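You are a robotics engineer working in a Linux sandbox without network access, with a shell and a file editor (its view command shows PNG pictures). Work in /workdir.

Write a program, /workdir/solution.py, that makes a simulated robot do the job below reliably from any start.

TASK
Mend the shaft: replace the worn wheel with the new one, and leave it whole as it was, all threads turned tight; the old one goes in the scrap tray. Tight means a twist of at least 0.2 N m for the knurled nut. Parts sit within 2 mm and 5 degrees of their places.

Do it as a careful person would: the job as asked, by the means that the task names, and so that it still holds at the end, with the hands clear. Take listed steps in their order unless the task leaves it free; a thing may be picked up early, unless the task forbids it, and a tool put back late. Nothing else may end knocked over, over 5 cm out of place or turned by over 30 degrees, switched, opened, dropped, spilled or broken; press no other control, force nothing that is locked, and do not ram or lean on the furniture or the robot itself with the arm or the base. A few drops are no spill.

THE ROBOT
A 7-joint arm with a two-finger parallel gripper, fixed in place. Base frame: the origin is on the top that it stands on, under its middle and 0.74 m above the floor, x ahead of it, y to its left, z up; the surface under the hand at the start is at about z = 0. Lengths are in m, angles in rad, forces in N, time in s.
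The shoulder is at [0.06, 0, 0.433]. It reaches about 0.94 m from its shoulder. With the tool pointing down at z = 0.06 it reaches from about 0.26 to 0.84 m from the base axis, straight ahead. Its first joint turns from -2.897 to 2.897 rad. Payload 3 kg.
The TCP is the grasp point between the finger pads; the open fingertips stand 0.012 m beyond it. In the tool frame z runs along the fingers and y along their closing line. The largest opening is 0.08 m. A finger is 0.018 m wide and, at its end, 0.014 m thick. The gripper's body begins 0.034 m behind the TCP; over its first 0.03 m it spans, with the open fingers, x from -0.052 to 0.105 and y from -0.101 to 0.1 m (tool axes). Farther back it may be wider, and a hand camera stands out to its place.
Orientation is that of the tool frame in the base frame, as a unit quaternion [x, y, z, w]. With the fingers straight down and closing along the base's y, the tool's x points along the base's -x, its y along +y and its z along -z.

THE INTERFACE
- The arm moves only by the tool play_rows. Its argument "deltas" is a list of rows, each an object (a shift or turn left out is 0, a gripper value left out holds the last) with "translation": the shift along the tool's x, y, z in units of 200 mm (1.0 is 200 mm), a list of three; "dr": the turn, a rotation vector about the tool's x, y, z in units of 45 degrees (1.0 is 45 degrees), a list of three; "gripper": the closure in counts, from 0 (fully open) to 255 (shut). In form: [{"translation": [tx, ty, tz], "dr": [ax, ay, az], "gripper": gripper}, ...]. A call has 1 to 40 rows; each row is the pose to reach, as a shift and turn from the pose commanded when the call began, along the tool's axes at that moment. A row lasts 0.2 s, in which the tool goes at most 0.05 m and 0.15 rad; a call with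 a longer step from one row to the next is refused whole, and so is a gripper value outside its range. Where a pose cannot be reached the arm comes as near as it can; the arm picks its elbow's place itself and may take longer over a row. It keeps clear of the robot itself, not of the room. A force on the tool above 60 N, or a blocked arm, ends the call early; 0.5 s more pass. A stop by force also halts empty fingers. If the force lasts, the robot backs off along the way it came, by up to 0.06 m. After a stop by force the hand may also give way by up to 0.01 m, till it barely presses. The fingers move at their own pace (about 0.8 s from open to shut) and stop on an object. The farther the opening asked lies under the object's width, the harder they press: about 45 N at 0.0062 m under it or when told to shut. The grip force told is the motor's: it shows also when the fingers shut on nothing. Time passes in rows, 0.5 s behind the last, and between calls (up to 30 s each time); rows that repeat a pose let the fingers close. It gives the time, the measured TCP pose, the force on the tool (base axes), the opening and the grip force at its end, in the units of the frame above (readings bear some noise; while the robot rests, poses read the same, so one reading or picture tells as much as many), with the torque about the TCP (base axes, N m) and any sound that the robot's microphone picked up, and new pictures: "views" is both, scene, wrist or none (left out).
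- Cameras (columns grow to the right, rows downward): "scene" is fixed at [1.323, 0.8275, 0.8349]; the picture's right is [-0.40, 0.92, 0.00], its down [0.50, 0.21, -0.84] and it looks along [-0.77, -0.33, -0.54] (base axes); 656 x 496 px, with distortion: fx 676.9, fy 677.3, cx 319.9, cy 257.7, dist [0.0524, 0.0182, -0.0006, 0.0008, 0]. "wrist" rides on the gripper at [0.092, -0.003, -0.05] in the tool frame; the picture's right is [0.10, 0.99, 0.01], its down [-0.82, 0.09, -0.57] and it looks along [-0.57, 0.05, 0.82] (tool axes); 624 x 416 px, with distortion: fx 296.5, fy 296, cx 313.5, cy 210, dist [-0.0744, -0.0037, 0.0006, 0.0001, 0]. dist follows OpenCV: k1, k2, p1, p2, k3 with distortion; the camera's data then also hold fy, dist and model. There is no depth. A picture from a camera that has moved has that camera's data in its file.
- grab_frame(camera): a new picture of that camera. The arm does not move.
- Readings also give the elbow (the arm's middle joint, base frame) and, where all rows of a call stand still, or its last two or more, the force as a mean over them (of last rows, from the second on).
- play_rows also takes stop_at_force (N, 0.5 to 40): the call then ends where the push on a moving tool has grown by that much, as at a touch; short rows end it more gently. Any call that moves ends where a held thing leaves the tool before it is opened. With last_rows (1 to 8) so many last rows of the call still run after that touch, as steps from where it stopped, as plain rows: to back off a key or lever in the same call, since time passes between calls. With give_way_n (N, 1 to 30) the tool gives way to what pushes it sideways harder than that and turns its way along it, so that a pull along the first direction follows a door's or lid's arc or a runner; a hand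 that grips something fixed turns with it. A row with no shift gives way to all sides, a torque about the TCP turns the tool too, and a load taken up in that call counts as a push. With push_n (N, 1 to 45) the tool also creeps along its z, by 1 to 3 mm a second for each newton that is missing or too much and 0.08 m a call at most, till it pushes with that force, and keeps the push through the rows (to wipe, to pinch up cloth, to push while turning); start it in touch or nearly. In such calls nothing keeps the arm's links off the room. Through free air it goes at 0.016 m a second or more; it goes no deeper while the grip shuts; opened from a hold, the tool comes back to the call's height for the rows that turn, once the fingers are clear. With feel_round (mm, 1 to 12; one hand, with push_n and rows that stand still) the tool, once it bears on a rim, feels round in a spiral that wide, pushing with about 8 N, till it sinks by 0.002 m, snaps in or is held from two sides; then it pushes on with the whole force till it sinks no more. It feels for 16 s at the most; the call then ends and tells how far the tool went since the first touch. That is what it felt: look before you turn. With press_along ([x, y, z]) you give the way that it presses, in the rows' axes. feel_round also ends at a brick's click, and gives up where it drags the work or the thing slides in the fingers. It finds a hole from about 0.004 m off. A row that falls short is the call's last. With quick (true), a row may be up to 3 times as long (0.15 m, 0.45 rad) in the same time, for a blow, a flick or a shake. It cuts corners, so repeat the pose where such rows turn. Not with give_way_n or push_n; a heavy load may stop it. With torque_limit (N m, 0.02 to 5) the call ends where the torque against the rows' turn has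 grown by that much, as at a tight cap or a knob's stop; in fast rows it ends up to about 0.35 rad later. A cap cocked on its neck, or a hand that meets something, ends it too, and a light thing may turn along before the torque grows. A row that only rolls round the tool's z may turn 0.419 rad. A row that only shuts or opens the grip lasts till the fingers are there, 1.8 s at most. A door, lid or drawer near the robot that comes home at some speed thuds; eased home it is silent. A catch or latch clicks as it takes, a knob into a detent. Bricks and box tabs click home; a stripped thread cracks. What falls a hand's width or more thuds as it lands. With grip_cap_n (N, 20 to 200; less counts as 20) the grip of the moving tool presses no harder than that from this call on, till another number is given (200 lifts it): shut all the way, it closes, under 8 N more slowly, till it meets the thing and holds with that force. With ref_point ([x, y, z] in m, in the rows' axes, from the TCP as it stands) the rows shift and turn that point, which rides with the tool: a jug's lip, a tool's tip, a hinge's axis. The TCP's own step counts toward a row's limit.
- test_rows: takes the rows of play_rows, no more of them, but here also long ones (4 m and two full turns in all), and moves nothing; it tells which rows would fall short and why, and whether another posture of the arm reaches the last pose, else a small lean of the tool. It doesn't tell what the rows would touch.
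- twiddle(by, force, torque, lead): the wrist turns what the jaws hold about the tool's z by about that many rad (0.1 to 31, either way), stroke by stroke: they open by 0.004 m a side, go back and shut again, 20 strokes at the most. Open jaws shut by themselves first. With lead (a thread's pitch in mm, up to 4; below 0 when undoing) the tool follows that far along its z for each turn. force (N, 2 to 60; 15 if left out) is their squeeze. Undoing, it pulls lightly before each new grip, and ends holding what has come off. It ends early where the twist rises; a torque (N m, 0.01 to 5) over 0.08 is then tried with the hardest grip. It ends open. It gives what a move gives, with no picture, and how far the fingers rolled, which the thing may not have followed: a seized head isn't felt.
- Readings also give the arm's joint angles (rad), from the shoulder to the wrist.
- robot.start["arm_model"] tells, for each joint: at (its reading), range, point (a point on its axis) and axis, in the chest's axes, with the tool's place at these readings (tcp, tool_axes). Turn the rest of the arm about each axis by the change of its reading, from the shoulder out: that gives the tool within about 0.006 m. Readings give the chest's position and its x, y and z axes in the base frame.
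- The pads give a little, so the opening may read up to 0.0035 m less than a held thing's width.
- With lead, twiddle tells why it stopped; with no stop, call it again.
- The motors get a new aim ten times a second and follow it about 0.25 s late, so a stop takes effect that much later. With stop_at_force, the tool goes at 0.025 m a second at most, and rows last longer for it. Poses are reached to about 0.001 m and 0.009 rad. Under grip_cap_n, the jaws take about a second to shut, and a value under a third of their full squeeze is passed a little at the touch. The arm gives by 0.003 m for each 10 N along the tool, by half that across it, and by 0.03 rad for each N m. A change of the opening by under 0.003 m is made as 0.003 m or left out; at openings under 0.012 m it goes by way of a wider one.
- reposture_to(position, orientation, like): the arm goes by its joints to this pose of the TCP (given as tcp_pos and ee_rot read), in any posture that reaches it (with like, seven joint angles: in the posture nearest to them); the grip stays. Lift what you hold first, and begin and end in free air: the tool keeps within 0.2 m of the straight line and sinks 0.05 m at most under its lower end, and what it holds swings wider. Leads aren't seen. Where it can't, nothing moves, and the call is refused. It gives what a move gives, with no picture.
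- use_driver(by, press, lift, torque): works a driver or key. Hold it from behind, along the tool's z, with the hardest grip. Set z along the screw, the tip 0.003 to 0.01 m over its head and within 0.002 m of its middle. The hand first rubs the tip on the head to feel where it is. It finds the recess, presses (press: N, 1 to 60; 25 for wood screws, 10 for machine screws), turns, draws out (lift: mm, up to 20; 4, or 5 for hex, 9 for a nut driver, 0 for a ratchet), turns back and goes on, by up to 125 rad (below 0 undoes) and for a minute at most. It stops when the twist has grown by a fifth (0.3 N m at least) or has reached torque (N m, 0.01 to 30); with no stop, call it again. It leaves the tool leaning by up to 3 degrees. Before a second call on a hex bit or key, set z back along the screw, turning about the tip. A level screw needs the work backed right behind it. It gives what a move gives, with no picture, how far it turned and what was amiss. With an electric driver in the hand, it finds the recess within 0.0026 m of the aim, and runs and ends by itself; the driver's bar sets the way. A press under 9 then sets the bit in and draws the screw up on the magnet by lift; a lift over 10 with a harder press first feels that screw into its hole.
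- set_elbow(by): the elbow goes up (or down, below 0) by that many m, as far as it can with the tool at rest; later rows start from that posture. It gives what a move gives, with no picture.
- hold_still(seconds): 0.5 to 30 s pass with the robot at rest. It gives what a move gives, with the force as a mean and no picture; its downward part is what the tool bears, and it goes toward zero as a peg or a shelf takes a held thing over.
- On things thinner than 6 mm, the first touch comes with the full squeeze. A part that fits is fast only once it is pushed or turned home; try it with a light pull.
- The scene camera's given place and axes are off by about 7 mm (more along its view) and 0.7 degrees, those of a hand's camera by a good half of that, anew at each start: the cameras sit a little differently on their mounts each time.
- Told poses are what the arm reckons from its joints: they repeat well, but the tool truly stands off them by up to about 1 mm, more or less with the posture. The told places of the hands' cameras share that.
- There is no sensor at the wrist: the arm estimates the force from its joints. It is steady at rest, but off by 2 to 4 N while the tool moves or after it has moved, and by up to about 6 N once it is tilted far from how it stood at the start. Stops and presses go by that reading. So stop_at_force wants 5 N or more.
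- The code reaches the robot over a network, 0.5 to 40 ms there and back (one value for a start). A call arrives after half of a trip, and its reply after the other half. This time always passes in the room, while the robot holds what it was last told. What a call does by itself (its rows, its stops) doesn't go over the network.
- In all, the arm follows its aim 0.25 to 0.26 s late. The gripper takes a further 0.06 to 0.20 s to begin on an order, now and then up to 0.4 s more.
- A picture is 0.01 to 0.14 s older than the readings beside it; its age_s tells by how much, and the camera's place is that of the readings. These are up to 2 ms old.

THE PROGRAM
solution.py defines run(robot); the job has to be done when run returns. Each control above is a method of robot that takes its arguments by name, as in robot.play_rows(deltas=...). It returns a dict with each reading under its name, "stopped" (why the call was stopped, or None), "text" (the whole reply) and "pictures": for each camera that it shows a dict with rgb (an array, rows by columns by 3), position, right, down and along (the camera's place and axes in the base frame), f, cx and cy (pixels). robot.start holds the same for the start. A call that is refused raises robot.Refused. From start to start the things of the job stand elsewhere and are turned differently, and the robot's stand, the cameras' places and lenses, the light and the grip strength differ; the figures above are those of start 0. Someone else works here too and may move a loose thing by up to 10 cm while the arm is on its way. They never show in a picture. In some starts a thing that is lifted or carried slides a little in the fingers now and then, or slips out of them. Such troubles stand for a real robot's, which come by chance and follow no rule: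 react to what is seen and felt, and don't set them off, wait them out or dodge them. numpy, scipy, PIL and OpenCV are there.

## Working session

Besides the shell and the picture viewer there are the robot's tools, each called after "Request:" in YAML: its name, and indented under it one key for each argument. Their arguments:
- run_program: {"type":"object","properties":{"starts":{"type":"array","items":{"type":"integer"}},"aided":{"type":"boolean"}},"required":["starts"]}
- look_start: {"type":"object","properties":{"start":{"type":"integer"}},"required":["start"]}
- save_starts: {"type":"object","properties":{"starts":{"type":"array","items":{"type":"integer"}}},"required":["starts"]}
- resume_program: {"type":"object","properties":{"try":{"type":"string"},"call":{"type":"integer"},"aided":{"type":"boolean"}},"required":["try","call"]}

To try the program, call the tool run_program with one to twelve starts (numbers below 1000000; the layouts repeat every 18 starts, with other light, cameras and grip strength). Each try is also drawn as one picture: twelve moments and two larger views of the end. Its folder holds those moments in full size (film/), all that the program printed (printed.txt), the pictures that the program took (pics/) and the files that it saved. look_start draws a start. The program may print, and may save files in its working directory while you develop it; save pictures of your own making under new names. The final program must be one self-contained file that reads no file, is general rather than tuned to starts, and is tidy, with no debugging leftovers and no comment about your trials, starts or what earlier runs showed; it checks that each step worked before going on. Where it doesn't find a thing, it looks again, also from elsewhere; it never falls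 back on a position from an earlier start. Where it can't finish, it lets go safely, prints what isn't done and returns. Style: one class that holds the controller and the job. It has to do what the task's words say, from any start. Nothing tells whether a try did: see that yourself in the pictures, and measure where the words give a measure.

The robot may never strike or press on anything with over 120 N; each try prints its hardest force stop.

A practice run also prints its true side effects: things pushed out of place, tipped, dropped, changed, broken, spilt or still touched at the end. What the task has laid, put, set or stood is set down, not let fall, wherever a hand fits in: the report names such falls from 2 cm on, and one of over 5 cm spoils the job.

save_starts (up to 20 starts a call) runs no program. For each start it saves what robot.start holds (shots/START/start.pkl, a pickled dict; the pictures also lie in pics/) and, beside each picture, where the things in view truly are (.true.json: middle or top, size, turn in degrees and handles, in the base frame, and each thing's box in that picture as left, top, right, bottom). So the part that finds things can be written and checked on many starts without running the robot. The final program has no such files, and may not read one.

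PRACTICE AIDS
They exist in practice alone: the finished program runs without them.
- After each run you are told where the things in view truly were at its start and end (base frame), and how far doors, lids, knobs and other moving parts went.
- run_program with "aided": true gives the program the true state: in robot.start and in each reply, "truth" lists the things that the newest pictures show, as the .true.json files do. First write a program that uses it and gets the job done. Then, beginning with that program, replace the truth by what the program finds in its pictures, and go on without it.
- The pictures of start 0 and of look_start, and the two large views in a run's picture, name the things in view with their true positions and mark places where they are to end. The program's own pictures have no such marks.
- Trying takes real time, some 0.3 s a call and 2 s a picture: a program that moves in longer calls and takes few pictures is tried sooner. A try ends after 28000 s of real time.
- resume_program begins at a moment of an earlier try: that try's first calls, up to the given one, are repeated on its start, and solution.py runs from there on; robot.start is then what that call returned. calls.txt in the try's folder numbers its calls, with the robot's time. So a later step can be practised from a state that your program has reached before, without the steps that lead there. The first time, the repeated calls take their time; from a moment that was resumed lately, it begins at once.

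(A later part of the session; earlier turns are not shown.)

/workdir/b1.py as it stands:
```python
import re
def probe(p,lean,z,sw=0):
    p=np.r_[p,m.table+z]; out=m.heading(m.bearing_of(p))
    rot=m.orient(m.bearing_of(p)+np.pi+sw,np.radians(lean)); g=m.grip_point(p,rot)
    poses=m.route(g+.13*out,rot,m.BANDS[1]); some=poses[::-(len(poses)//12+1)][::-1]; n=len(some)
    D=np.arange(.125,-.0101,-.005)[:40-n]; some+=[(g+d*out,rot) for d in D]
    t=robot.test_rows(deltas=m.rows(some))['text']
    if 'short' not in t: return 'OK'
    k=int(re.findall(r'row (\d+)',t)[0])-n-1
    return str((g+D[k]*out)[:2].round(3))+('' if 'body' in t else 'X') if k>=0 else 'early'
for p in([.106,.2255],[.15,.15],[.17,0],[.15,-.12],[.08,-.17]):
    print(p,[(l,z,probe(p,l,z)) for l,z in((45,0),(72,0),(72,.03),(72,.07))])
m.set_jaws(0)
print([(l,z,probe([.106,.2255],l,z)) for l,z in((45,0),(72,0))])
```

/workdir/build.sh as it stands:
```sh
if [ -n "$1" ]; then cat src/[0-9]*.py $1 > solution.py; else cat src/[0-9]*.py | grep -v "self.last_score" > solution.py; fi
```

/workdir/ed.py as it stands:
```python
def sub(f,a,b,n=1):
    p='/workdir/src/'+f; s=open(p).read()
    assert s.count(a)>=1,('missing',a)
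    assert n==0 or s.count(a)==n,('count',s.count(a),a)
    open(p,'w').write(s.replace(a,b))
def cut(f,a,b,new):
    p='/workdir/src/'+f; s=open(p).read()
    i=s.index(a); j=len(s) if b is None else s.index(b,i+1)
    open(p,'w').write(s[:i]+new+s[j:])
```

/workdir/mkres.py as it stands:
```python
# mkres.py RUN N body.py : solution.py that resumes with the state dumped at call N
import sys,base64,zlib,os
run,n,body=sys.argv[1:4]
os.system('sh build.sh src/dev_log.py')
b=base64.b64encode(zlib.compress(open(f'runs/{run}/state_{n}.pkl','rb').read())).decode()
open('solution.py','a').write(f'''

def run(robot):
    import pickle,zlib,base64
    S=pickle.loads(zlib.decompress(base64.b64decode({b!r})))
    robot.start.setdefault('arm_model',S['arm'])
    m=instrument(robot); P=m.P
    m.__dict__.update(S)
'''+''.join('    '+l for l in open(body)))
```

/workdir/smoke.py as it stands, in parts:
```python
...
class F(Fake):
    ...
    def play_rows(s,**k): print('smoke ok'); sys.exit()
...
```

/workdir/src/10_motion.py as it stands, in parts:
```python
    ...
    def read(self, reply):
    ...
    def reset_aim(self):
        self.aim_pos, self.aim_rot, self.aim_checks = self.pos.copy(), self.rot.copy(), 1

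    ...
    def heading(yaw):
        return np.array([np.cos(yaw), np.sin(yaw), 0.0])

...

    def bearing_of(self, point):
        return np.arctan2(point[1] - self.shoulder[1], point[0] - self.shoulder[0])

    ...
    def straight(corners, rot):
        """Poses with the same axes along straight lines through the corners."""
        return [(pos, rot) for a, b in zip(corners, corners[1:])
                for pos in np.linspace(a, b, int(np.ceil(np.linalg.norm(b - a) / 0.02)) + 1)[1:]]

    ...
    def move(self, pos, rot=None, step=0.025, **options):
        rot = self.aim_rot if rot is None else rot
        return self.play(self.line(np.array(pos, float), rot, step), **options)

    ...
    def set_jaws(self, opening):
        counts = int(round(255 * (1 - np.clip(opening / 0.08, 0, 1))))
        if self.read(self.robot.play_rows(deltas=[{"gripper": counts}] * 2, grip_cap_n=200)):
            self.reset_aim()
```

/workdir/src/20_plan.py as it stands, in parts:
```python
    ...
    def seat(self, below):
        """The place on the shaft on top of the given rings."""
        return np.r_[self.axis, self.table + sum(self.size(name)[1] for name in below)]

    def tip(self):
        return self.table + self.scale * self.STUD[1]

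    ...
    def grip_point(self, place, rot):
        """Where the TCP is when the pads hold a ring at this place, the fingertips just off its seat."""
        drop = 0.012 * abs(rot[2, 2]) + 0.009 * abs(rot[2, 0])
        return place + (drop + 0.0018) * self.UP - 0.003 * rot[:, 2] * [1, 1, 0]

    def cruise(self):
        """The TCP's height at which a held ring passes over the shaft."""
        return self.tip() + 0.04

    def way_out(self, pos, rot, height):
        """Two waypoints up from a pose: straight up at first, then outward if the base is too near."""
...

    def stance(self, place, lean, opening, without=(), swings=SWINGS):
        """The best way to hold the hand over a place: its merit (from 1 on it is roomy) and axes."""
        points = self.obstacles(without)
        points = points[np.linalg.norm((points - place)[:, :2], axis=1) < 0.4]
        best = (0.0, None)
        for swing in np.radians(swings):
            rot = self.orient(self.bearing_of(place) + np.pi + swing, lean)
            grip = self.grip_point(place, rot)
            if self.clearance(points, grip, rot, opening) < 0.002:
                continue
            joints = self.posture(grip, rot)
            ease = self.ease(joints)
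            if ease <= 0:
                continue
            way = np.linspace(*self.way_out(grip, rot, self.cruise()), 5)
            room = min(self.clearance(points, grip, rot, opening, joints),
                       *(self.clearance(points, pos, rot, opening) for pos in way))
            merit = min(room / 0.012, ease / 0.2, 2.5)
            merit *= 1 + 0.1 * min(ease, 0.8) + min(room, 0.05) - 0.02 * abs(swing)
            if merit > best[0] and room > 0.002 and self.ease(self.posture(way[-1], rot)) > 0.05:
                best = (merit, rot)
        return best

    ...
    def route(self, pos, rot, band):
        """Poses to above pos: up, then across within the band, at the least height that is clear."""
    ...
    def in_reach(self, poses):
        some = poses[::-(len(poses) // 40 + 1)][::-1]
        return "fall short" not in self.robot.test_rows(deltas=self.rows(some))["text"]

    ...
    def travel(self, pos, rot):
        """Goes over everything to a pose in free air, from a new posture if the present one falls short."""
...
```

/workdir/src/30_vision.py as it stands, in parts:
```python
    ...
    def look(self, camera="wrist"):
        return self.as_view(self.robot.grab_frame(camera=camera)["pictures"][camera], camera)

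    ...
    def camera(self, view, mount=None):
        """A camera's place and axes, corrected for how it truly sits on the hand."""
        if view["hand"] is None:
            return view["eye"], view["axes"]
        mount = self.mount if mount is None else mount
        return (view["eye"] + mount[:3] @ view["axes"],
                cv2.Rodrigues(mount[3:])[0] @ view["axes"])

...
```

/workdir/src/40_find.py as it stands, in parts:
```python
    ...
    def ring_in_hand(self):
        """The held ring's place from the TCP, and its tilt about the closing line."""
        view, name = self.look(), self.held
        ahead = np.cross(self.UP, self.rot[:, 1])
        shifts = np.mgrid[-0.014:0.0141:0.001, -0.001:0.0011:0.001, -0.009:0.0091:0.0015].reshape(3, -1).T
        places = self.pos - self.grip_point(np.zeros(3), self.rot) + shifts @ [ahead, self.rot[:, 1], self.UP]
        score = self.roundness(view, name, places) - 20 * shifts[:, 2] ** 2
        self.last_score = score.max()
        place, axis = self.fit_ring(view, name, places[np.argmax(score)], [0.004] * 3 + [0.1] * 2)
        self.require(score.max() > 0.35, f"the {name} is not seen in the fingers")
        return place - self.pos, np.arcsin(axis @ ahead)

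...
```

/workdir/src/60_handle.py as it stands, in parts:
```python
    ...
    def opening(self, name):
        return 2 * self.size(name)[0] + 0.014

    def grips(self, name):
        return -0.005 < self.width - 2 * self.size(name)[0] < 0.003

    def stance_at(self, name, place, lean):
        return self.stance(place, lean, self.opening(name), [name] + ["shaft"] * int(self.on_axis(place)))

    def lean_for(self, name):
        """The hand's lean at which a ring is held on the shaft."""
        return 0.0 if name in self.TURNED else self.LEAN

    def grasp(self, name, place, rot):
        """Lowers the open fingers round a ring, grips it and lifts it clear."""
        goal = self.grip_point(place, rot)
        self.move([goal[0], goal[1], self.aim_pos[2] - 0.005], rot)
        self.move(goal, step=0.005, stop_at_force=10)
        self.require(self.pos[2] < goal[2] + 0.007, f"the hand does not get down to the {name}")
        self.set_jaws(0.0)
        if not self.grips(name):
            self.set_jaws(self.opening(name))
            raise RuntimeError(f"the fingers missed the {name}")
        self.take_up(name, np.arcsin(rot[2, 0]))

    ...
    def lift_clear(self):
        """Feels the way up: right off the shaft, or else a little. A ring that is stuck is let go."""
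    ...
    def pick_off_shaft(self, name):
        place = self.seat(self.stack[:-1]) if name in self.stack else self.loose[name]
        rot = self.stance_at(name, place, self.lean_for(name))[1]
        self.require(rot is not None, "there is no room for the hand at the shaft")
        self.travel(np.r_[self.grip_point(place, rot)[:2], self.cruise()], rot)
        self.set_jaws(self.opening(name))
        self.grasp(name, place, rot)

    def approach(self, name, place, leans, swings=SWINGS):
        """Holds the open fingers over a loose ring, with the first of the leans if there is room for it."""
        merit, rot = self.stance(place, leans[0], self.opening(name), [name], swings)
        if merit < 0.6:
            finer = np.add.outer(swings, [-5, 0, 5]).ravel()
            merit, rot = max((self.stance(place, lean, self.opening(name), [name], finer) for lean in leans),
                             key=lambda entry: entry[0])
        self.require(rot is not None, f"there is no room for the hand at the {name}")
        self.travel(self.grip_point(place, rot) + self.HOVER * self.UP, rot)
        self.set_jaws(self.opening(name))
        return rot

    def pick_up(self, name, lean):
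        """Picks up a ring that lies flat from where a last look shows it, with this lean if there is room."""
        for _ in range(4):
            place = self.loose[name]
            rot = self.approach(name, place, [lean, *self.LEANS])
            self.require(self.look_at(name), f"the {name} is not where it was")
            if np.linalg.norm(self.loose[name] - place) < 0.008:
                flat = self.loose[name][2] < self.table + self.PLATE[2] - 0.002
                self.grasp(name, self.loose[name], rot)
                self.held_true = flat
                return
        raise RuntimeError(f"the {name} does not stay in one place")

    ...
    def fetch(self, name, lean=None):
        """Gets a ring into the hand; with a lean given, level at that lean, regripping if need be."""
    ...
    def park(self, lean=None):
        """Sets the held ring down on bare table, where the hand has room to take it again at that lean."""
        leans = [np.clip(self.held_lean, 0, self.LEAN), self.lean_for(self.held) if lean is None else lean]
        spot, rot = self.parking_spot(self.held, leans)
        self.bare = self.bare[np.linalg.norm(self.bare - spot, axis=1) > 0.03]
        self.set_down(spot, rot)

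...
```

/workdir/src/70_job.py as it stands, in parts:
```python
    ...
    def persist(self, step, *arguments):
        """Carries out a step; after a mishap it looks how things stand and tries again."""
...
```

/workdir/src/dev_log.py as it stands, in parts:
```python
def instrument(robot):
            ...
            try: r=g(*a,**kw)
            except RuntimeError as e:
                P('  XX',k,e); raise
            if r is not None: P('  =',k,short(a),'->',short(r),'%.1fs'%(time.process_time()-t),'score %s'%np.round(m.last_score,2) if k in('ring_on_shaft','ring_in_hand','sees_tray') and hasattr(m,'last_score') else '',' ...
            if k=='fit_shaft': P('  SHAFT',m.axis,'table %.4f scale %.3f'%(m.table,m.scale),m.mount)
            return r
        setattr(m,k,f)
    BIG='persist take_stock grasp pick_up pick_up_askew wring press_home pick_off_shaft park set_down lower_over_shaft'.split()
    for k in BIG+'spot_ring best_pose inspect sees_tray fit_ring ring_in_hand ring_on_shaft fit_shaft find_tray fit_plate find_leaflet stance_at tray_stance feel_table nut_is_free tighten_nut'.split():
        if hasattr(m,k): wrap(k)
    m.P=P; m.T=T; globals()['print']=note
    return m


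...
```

```bash
cd /workdir && python3 - <<'E'
from ed import *
sub('20_plan.py','''    def stance(self, place, lean, opening, without=(), swings=SWINGS):
        """The best way to hold the hand over a place: its merit (from 1 on it is roomy) and axes."""''','''    def stance(self, place, lean, opening, without=(), swings=SWINGS, back=0.0):
        """The best way to hold the hand over a place: its merit (from 1 on it is roomy) and axes.

        The hand comes straight down, or from so far back.
        """''')
sub('20_plan.py','way = np.linspace(*self.way_out(grip, rot, self.cruise()), 5)','way = np.linspace(*self.way_out(grip - back * self.ahead(rot), rot, self.cruise()), 5)')
sub('10_motion.py','''    def bearing_of(''','''    def ahead(self, rot):
        """The level direction from the fingers toward the camera."""
        return np.cross(self.UP, rot[:, 1])

    def bearing_of(''')
sub('40_find.py','''        view, name = self.look(), self.held
        ahead = np.cross(self.UP, self.rot[:, 1])
''','''        view, name, ahead = self.look(), self.held, self.ahead(self.rot)
''')
sub('60_handle.py','''    def grasp(self, name, place, rot):
        """Lowers the open fingers round a ring, grips it and lifts it clear."""
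        goal = self.grip_point(place, rot)
        self.move([goal[0], goal[1], self.aim_pos[2] - 0.005], rot)
''','''    def grasp(self, name, place, rot, back=0.0):
        """Lowers the open fingers round a ring, grips it and lifts it clear."""
        goal = self.grip_point(place, rot)
        start = np.r_[goal[:2], self.aim_pos[2] - 0.005] - back * self.ahead(rot)
        self.move(start, rot)
''')
sub('60_handle.py','''        self.set_jaws(0.0)
        if not self.grips(name):''','''        self.set_jaws(0.0)
        if back and self.grips(name):
            self.move(start, step=0.005, stop_at_force=15)
        if not self.grips(name):''')
cut('60_handle.py','    def approach(','    def pick_up(','''    def ways_to(self, name, place, leans, swings):
        """Ways to take a loose ring, as axes and how far back the hand starts; the first lean is preferred."""
        merit, rot = self.stance(place, leans[0], self.opening(name), [name], swings)
        if merit > 0.6:
            yield rot, 0.0
        finer = np.add.outer(swings, [-5, 0, 5]).ravel()
        others = [(*self.stance(place, lean, self.opening(name), [name], finer, back), back)
                  for lean, back in [(lean, 0.0) for lean in set(leans)] + [(self.LEAN + 0.1, 0.06)]]
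        for merit, rot, back in sorted(others, key=lambda way: 10 * way[2] - way[0]):
            if merit > 0:
                yield rot, back

    def approach(self, name, place, leans, swings=SWINGS):
        """Holds the open fingers over a loose ring, for the best way to take it that the arm can follow."""
        for rot, back in self.ways_to(name, place, leans, swings):
            grip = self.grip_point(place, rot)
            over = grip + self.HOVER * self.UP - back * self.ahead(rot)
            if any(self.in_reach(self.route(over, rot, band) + self.straight([over, grip], rot))
                   for band in self.BANDS):
                self.travel(over, rot)
                self.set_jaws(self.opening(name))
                return rot, back
        raise RuntimeError(f"there is no room for the hand at the {name}")

''')
sub('60_handle.py','''            rot = self.approach(name, place, [lean, *self.LEANS])''','''            way = self.approach(name, place, [lean, *self.LEANS])''')
sub('60_handle.py','self.grasp(name, self.loose[name], rot)','self.grasp(name, self.loose[name], *way)')
sub('60_handle.py','            rot = self.approach(','            rot, back = self.approach(',2)
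sub('60_handle.py','''        self.grasp(name, place, rot)
        level = self.held_lean + tilt * np.round(self.heading(yaw) @ np.cross(self.UP, rot[:, 1]))''','''        self.grasp(name, place, rot, back)
        level = self.held_lean + tilt * np.round(self.heading(yaw) @ self.ahead(rot))''')
sub('dev_log.py','spot_ring best_pose','approach spot_ring best_pose')
E
for r in 028_start23 028_start29; do echo $r; sed -n '/lower_over_shaft \[nut/,$p' runs/$r/log.txt | grep "TRUTH knurled\|ring_in_hand\|stop_at_force': 10" | sed -E 's/.*ring at/ est/; s/.*stop_at_force.: 10\} t [0-9.]+ (\[[^]]*\]).*/ tcp \1/; s/ +/ /g' | tr '\n' ' ' | sed 's/TRUTH knurled nut/\n/g' | head -9 | cut -c1-150; echo; grep SHAFT runs/$r/log.txt | tail -1; done
printf "m.persist(m.fit,'new wheel')\n" > b1.py; python3 mkres.py 028_start30 146 b1.py
```

```text
028_start23
 
 [0.333, -0.288] [0.146, 0.161] 0  est [ 0.332 -0.2865 0.1476]  tcp [0.3336, -0.2879, 0.143]  
 [0.334, -0.289] [0.135, 0.151] 1  est [ 0.3328 -0.2873 0.1369]  tcp [0.3358, -0.2877, 0.1426]  
 [0.336, -0.288] [0.135, 0.151] 1  est [ 0.3348 -0.2869 0.1372]  tcp [0.3358, -0.2865, 0.1428]  
 [0.337, -0.286] [0.135, 0.15] 1  est [ 0.3359 -0.285 0.1364]  tcp [0.3361, -0.2864, 0.1425]  
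 [0.336, -0.286] [0.135, 0.151] 1  est [ 0.3353 -0.2847 0.1373]  tcp [0.3368, -0.286, 0.1424]  
 [0.337, -0.287] [0.135, 0.15] 1  est [ 0.336 -0.2855 0.1364]  tcp [0.338, -0.2857, 0.1423]  
 [0.338, -0.286] [0.136, 0.15] 0  est [ 0.3371 -0.2851 0.1372]  tcp [0.3384, -0.2847, 0.142]  
 [0.503, -0.278] [-0.004, 0.01] 0  tcp [0.5032, -0.2777, 0.0094]  

  SHAFT [ 0.3328 -0.2874] table -0.0039 scale 1.004 [-0.0046  0.0036 -0.0023  0.0078 -0.0086  0.0107]
028_start29
 
 [0.476, -0.062] [0.145, 0.16] 1  est [ 0.4749 -0.0622 0.1463]  tcp [0.4727, -0.0621, 0.1392]  
 [0.475, -0.061] [0.124, 0.139] 0  tcp [0.4746, -0.0623, 0.1347]  
 [0.475, -0.061] [0.12, 0.135] 0  tcp [0.4747, -0.0623, 0.1309]  
 [0.475, -0.061] [0.116, 0.13] 0  tcp [0.4739, -0.0626, 0.1273]  
 [0.475, -0.061] [0.112, 0.127] 0  tcp [0.4743, -0.0628, 0.1229]  tcp [0.4642, 0.0675, 0.0131] 

  SHAFT [ 0.4743 -0.0623] table -0.0029 scale 0.997 [-0.0041 -0.003   0.0077  0.005  -0.0015 -0.0078]
```

Request:
resume_program:
  try: "028_start30"
  call: 146
  aided: true

```text
start 30: the program ran to its end; ended at 421 s after 52 calls; force stops 0; side effects: none; picture: runs/031_start30/film.png
truly, at the start (base frame, m): belt pulley middle [0.406, 0.028, 0.037], turned 169.0 degrees; brass spacer middle [0.406, 0.028, 0.051], turned 169.0 degrees; new wheel middle [0.199, 0.259, 0.004], turned -178.0 degrees; brass spacer middle [0.406, 0.028, 0.083], turned 169.0 degrees; ball bearing middle [0.406, 0.028, 0.096], turned 169.0 degrees; end collar middle [0.406, 0.028, 0.108], turned 169.0 degrees; knurled nut middle [0.406, 0.028, 0.125], turned 111.0 degrees; worn wheel middle [0.406, 0.028, 0.067], turned 169.0 degrees
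truly, at the end (base frame, m): belt pulley middle [0.406, 0.028, 0.037], turned 169.0 degrees; brass spacer middle [0.406, 0.028, 0.051], turned 169.0 degrees; new wheel middle [0.406, 0.028, 0.067], turned 100.0 degrees; brass spacer middle [0.516, -0.083, 0.002], turned -176.0 degrees; ball bearing middle [0.437, 0.178, 0.001], turned -171.0 degrees; end collar middle [0.556, 0.137, 0.001], turned 179.0 degrees; knurled nut middle [0.576, -0.002, 0.002], turned 136.0 degrees; worn wheel middle [0.537, 0.258, 0.004], turned -167.0 degrees; scrap tray middle [0.259, -0.003, 0.008], turned 112.0 degrees; leaflet middle [0.396, -0.262, 0.134], turned 171.0 degrees
```

```bash
cd /workdir && grep -E "TRUTH new|approach|!!!" runs/031_start30/log.txt | cut -c1-150; grep -B1 STATE runs/028_start23/log.txt | grep -v "^--" | tr '\n' ' '
cat > b1.py <<'E'
def trial(name,depth,offs):
    m.fetch(name,m.lean_for(name))
    rot=m.stance_at(name,np.r_[m.axis,depth],m.held_lean)[1]
    m.travel(m.grip_point(np.r_[m.axis,m.tip()+.016],rot),rot)
    for off in offs:
        o,t=m.ring_in_hand(); over=m.axis+np.array(off)/1e3-o[:2]
        m.move(np.r_[over,m.aim_pos[2]-.002]); m.move(np.r_[over,depth-o[2]-.009],step=.003,stop_at_force=10)
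        a=(m.pos+o-np.r_[m.axis,depth])*1e3
        r=robot.play_rows(deltas=[{}]*2,push_n=8,feel_round=5,press_along=(-m.aim_rot[2]).tolist()); m.read(r); m.reset_aim()
        print(name,off,'tilt %.2f'%t,a.round(1),'->',((m.pos+o-np.r_[m.axis,depth])*1e3).round(1),m.force,m.stopped[:110])
        m.lift_clear()
    m.park(); m.persist(m.fit,name) if name!='nut' else 0
trial('bearing',m.seat(m.stack)[2],[(0,0),(3,0),(-2,2.5)])
trial('collar',m.seat(m.stack)[2],[(3,0),(-2,2.5)])
trial('nut',m.tip()-.005,[(2,0),(-2,3),(-3,-1)])
E
```

```text
  = approach [new wheel [ 0.2003  0.26   -0.0067] [0.7854 0.0000 0.2094 0.3840 0.5411]] -> [arr(3, 3) 0.0000] 0.1s   
        TRUTH new wheel [0.107, 0.225] [-0.005, 0.013] 0
  = approach [new wheel [ 0.106   0.2253 -0.0049] [0.7854 0.0000 0.2094 0.3840 0.5411]] -> [arr(3, 3) 0.0600] 0.4s   
        TRUTH new wheel [0.416, 0.318] [-0.005, 0.013] 0
  = approach [new wheel [ 0.416   0.319  -0.0049] [0.7854 0.0000 0.2094 0.3840 0.5411]] -> [arr(3, 3) 0.0000] 0.1s   
        TRUTH new wheel [0.406, 0.027] [0.149, 0.167] 0
        TRUTH new wheel [0.406, 0.028] [0.058, 0.076] 0
>> persist [survey] STATE 0 >> persist [undo_nut] STATE 39 >> persist [lay_aside collar] STATE 89 >> persist [lay_aside bearing] STATE 105 >> persist [lay_aside spacer] STATE 124 >> persist [lay_aside worn wheel] STATE 140 >> persist [fit new wheel] STATE 156 >> persist [fit spacer] STATE 189 >> persist [fit bearing] STATE 210 >> persist [fit collar] STATE 239 >> persist [do_up_nut] STATE 260 >> persist [scrap_worn_wheel] STATE 361 >> persist [withdraw] STATE 381 
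```

```bash
cd /workdir && python3 mkres.py 028_start23 210 b1.py
```

```text
(no output)
```

Request:
resume_program:
  try: "028_start23"
  call: 210
  aided: true

```text
start 23: the program crashed; ended at 771 s after 180 calls; force stops 0; side effects: the hand isn't clear of gs nut; picture: runs/032_start23/film.png
truly, at the start (base frame, m): belt pulley middle [0.332, -0.287, 0.036], turned 140.0 degrees; brass spacer middle [0.332, -0.287, 0.051], turned 140.0 degrees; new wheel middle [0.394, -0.174, 0.005], turned 61.0 degrees; brass spacer middle [0.332, -0.287, 0.082], turned 140.0 degrees; ball bearing middle [0.332, -0.287, 0.094], turned 140.0 degrees; end collar middle [0.332, -0.287, 0.106], turned 140.0 degrees; knurled nut middle [0.332, -0.287, 0.119], turned 140.0 degrees; worn wheel middle [0.332, -0.287, 0.066], turned 140.0 degrees; scrap tray top [0.127, -0.204, 0.0], turned 124.0 degrees; scrap tray middle [0.127, -0.204, 0.01], turned 124.0 degrees; leaflet middle [0.091, -0.498, 0.122], turned 140.0 degrees
truly, at the end (base frame, m): belt pulley middle [0.332, -0.287, 0.036], turned 141.0 degrees; brass spacer middle [0.332, -0.287, 0.051], turned 141.0 degrees; new wheel middle [0.333, -0.287, 0.066], turned 15.0 degrees; brass spacer middle [0.333, -0.288, 0.082], turned 143.0 degrees; ball bearing middle [0.333, -0.288, 0.094], turned 148.0 degrees; end collar middle [0.333, -0.287, 0.106], turned 149.0 degrees; knurled nut middle [0.332, -0.287, 0.131], turned -46.0 degrees; worn wheel middle [0.563, -0.119, 0.005], turned -171.0 degrees; scrap tray top [0.127, -0.204, 0.0], turned 124.0 degrees; scrap tray middle [0.127, -0.204, 0.01], turned 124.0 degrees; leaflet middle [0.091, -0.498, 0.122], turned 140.0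 degrees
bearing (0, 0) tilt -0.01 [-0.5  0.3 19.4] -> [-0.4  0.2 16. ] [-1.3  0.  -0.9] stopped in row 2: it sank and bears again, or is held from two sides; the commanded pose is now the measured o
bearing (3, 0) tilt -0.04 [ 3.1 -0.7 19.6] -> [ 0.8 -0.7 15.7] [-0.4  1.  -1.1] stopped in row 2: it sank and bears again, or is held from two sides; the commanded pose is now the measured o
bearing (-2, 2.5) tilt -0.03 [-1.5  2.4 39.5] -> [ 1.  -1.3 18.8] [ 0.6 -1.1 -2.8] stopped in row 2: it sank and bears again, or is held from two sides; the commanded pose is now the measured o
collar (3, 0) tilt -0.00 [ 3.2  0.5 10.9] -> [1.  0.1 3.7] [ 1.8  0.3 -1.3] stopped in row 2: it sank and bears again, or is held from two sides; the commanded pose is now the measured o
collar (-2, 2.5) tilt -0.10 [-2.3  2.9 10.8] -> [-0.9  0.5 -0.5] [2.1 0.1 0.7] stopped in row 2: it sank and bears again, or is held from two sides; the commanded pose is now the measured o
nut (2, 0) tilt 0.00 [ 2.1 -0.6  6. ] -> [-1.7  1.4  0.5] [-0.1 -0.8 -0.9] stopped in row 2: it sank and bears again, or is held from two sides; the commanded pose is now the measured o
nut (-2, 3) tilt 0.00 [-1.7  1.7  0.3] -> [-1.4  1.1  0.1] [ 1.6  0.6 -0.3] stopped in row 2: it sank and bears again, or is held from two sides; the commanded pose is now the measured o
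Traceback (most recent call last):
  File "solution.py", line 1639, in run
    trial('nut',m.tip()-.005,[(2,0),(-2,3),(-3,-1)])
    ~~~~~^^^^^^^^^^^^^^^^^^^^^^^^^^^^^^^^^^^^^^^^^^^
  File "solution.py", line 1635, in trial
    m.lift_clear()
    ~~~~~~~~~~~~^^
  File "solution.py", line 1204, in lift_clear
    raise RuntimeError("the hand does not come up")
RuntimeError: the hand does not come up
```

```bash
cd /workdir && sed -n '/persist \[fit new/,/persist \[fit spacer/p' runs/023_start10/log.txt | grep "TRUTH new\|ring_in_hand\|stop_at_force': 10\|!!!" | sed -E 's/.*ring_in_hand \[\] -> (\[\[[^]]*\] [-0-9.]+).*/ est \1/; s/.*stop_at_force.: 10\} t [0-9.]+ (\[[^]]*\]).*/ tcp \1/; s/ +/ /g' | tr '\n' ' ' | sed 's/TRUTH new wheel/\n/g' | cut -c1-200; grep SHAFT runs/023_start10/log.txt | tail -1
```

```text
 
 [0.462, 0.289] [-0.006, 0.011] 0  tcp [0.4609, 0.2878, 0.0078] !!! Trouble: the new wheel slipped out of the fingers.  
 [0.475, 0.283] [-0.006, 0.011] 0  tcp [0.4738, 0.2831, 0.0101]  
 [0.315, 0.226] [-0.006, 0.011] 0  tcp [0.315, 0.2243, 0.0108]  
 [0.486, 0.196] [0.14, 0.157] 0  est [[-0.0022 -0.0008 -0.0171] 0.0325  tcp [0.488, 0.1961, 0.1207]  
 [0.487, 0.196] [0.109, 0.127] 0  est [[-0.0018 -0.0012 -0.0169] 0.0171  tcp [0.4886, 0.1966, 0.1214]  
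 [0.487, 0.196] [0.11, 0.128] 0  est [[-0.0021 -0.0015 -0.0167] 0.0128  tcp [0.4898, 0.1968, 0.1225]  
 [0.489, 0.196] [0.111, 0.129] 0  est [[-0.0024 -0.0013 -0.0168] 0.0165  tcp [0.4907, 0.1964, 0.1228]  
 [0.49, 0.196] [0.112, 0.129] 0  est [[-0.0024 -0.0011 -0.0165] 0.0232  tcp [0.4901, 0.1968, 0.1228]  
 [0.489, 0.196] [0.111, 0.129] 0  est [[-0.0026 -0.0012 -0.0168] 0.0131  tcp [0.491, 0.1974, 0.1229]  
 [0.49, 0.197] [0.112, 0.129] 0  est [[-0.0022 -0.0011 -0.0167] 0.0217  tcp [0.4914, 0.1972, 0.123] !!! Trouble: the new wheel does not go on.  
 [0.419, 0.024] [0.375, 0.409] 20  
 [0.496, 0.123] [0.37, 0.416] 37  
 [0.436, 0.251] [0.37, 0.416] 37  
 [0.311, 0.256] [0.375, 0.41] 20  
 [0.342, 0.222] [0.375, 0.409] 20  
 [0.35, 0.347] [0.37, 0.416] 37  
 [0.229, 0.419] [0.37, 0.416] 37  
 [0.123, 0.353] [0.376, 0.41] 20  
 [0.316, 0.225] [-0.006, 0.011] 0  tcp [0.3162, 0.2233, 0.0106] !!! Trouble: the new wheel slipped out of the fingers.  
 [0.283, 0.197] [-0.006, 0.011] 180  tcp [0.2839, 0.196, 0.0105]  
 [0.486, 0.196] [0.14, 0.157] 180  est [[-0.0017 -0.0008 -0.0161] 0.0229  tcp [0.4872, 0.1961, 0.1198]  
 [0.486, 0.197] [0.109, 0.126] 180  est [[-0.0019 -0.0009 -0.0163] 0.0039  tcp [0.4878, 0.1962, 0.1204]  
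 [0.486, 0.197] [0.11, 0.128] 180  est [[-0.0018 -0.0006 -0.0162] 0.0005  tcp [0.4866, 0.1978, 0.1214]  
 [0.485, 0.198] [0.111, 0.128] 180  est [[-0.0017 -0.0008 -0.016 ] 0.0078  tcp [0.4875, 0.1978, 0.1214]  
 [0.487, 0.198] [0.111, 0.128] 180  est [[-0.002 -0.0011 -0.0162] 0.0024  tcp [0.488, 0.1978, 0.1219]  
 [0.487, 0.198] [0.112, 0.129] 180  est [[-0.0019 -0.001 -0.0161] 0.0073  tcp [0.4868, 0.1975, 0.1215]  
 [0.486, 0.198] [0.112, 0.129] 180  est [[-0.002 -0.0009 -0.0159] 0.0025  tcp [0.4874, 0.1972, 0.121] !!! Trouble: the new wheel does not go on.  
 [0.418, 0.025] [0.372, 0.414] 160  
 [0.495, 0.123] [0.365, 0.423] 143  
 [0.436, 0.251] [0.364, 0.423] 143  
 [0.311, 0.257] [0.373, 0.414] 160  
 [0.342, 0.223] [0.372, 0.413] 160  
 [0.35, 0.347] [0.364, 0.423] 143  
 [0.229, 0.419] [0.364, 0.423] 143  
 [0.123, 0.354] [0.372, 0.414] 160  tcp [0.3159, 0.2237, 0.0108]  
 [0.487, 0.196] [0.14, 0.157] 180  est [[-0.0018 -0.0008 -0.0169] 0.0241  tcp [0.4867, 0.1965, 0.121]  
 [0.486, 0.196] [0.11, 0.127] 180  est [[-0.0016 -0.0007 -0.0167] 0.0027  tcp [0.4868, 0.1965, 0.121]  
 [0.486, 0.197] [0.11, 0.127] 180  est [[-0.0018 -0.0006 -0.0167] 0.0034  tcp [0.4872, 0.1963, 0.1211]  
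 [0.486, 0.196] [0.11, 0.127] 180  est [[-0.0017 -0.0008 -0.0165] -0.0024  tcp [0.4865, 0.195, 0.1206]  
 [0.486, 0.195] [0.11, 0.127] 180  est [[-0.0018 -0.0009 -0.0167] 0.0001  tcp [0.487, 0.1957, 0.0712]  
 [0.486, 0.196] [0.055, 0.072] 180 
  SHAFT [0.4851 0.1952] table -0.0058 scale 0.974 [-0.0037 -0.0041  0.0025  0.008  -0.0044  0.0079]
```

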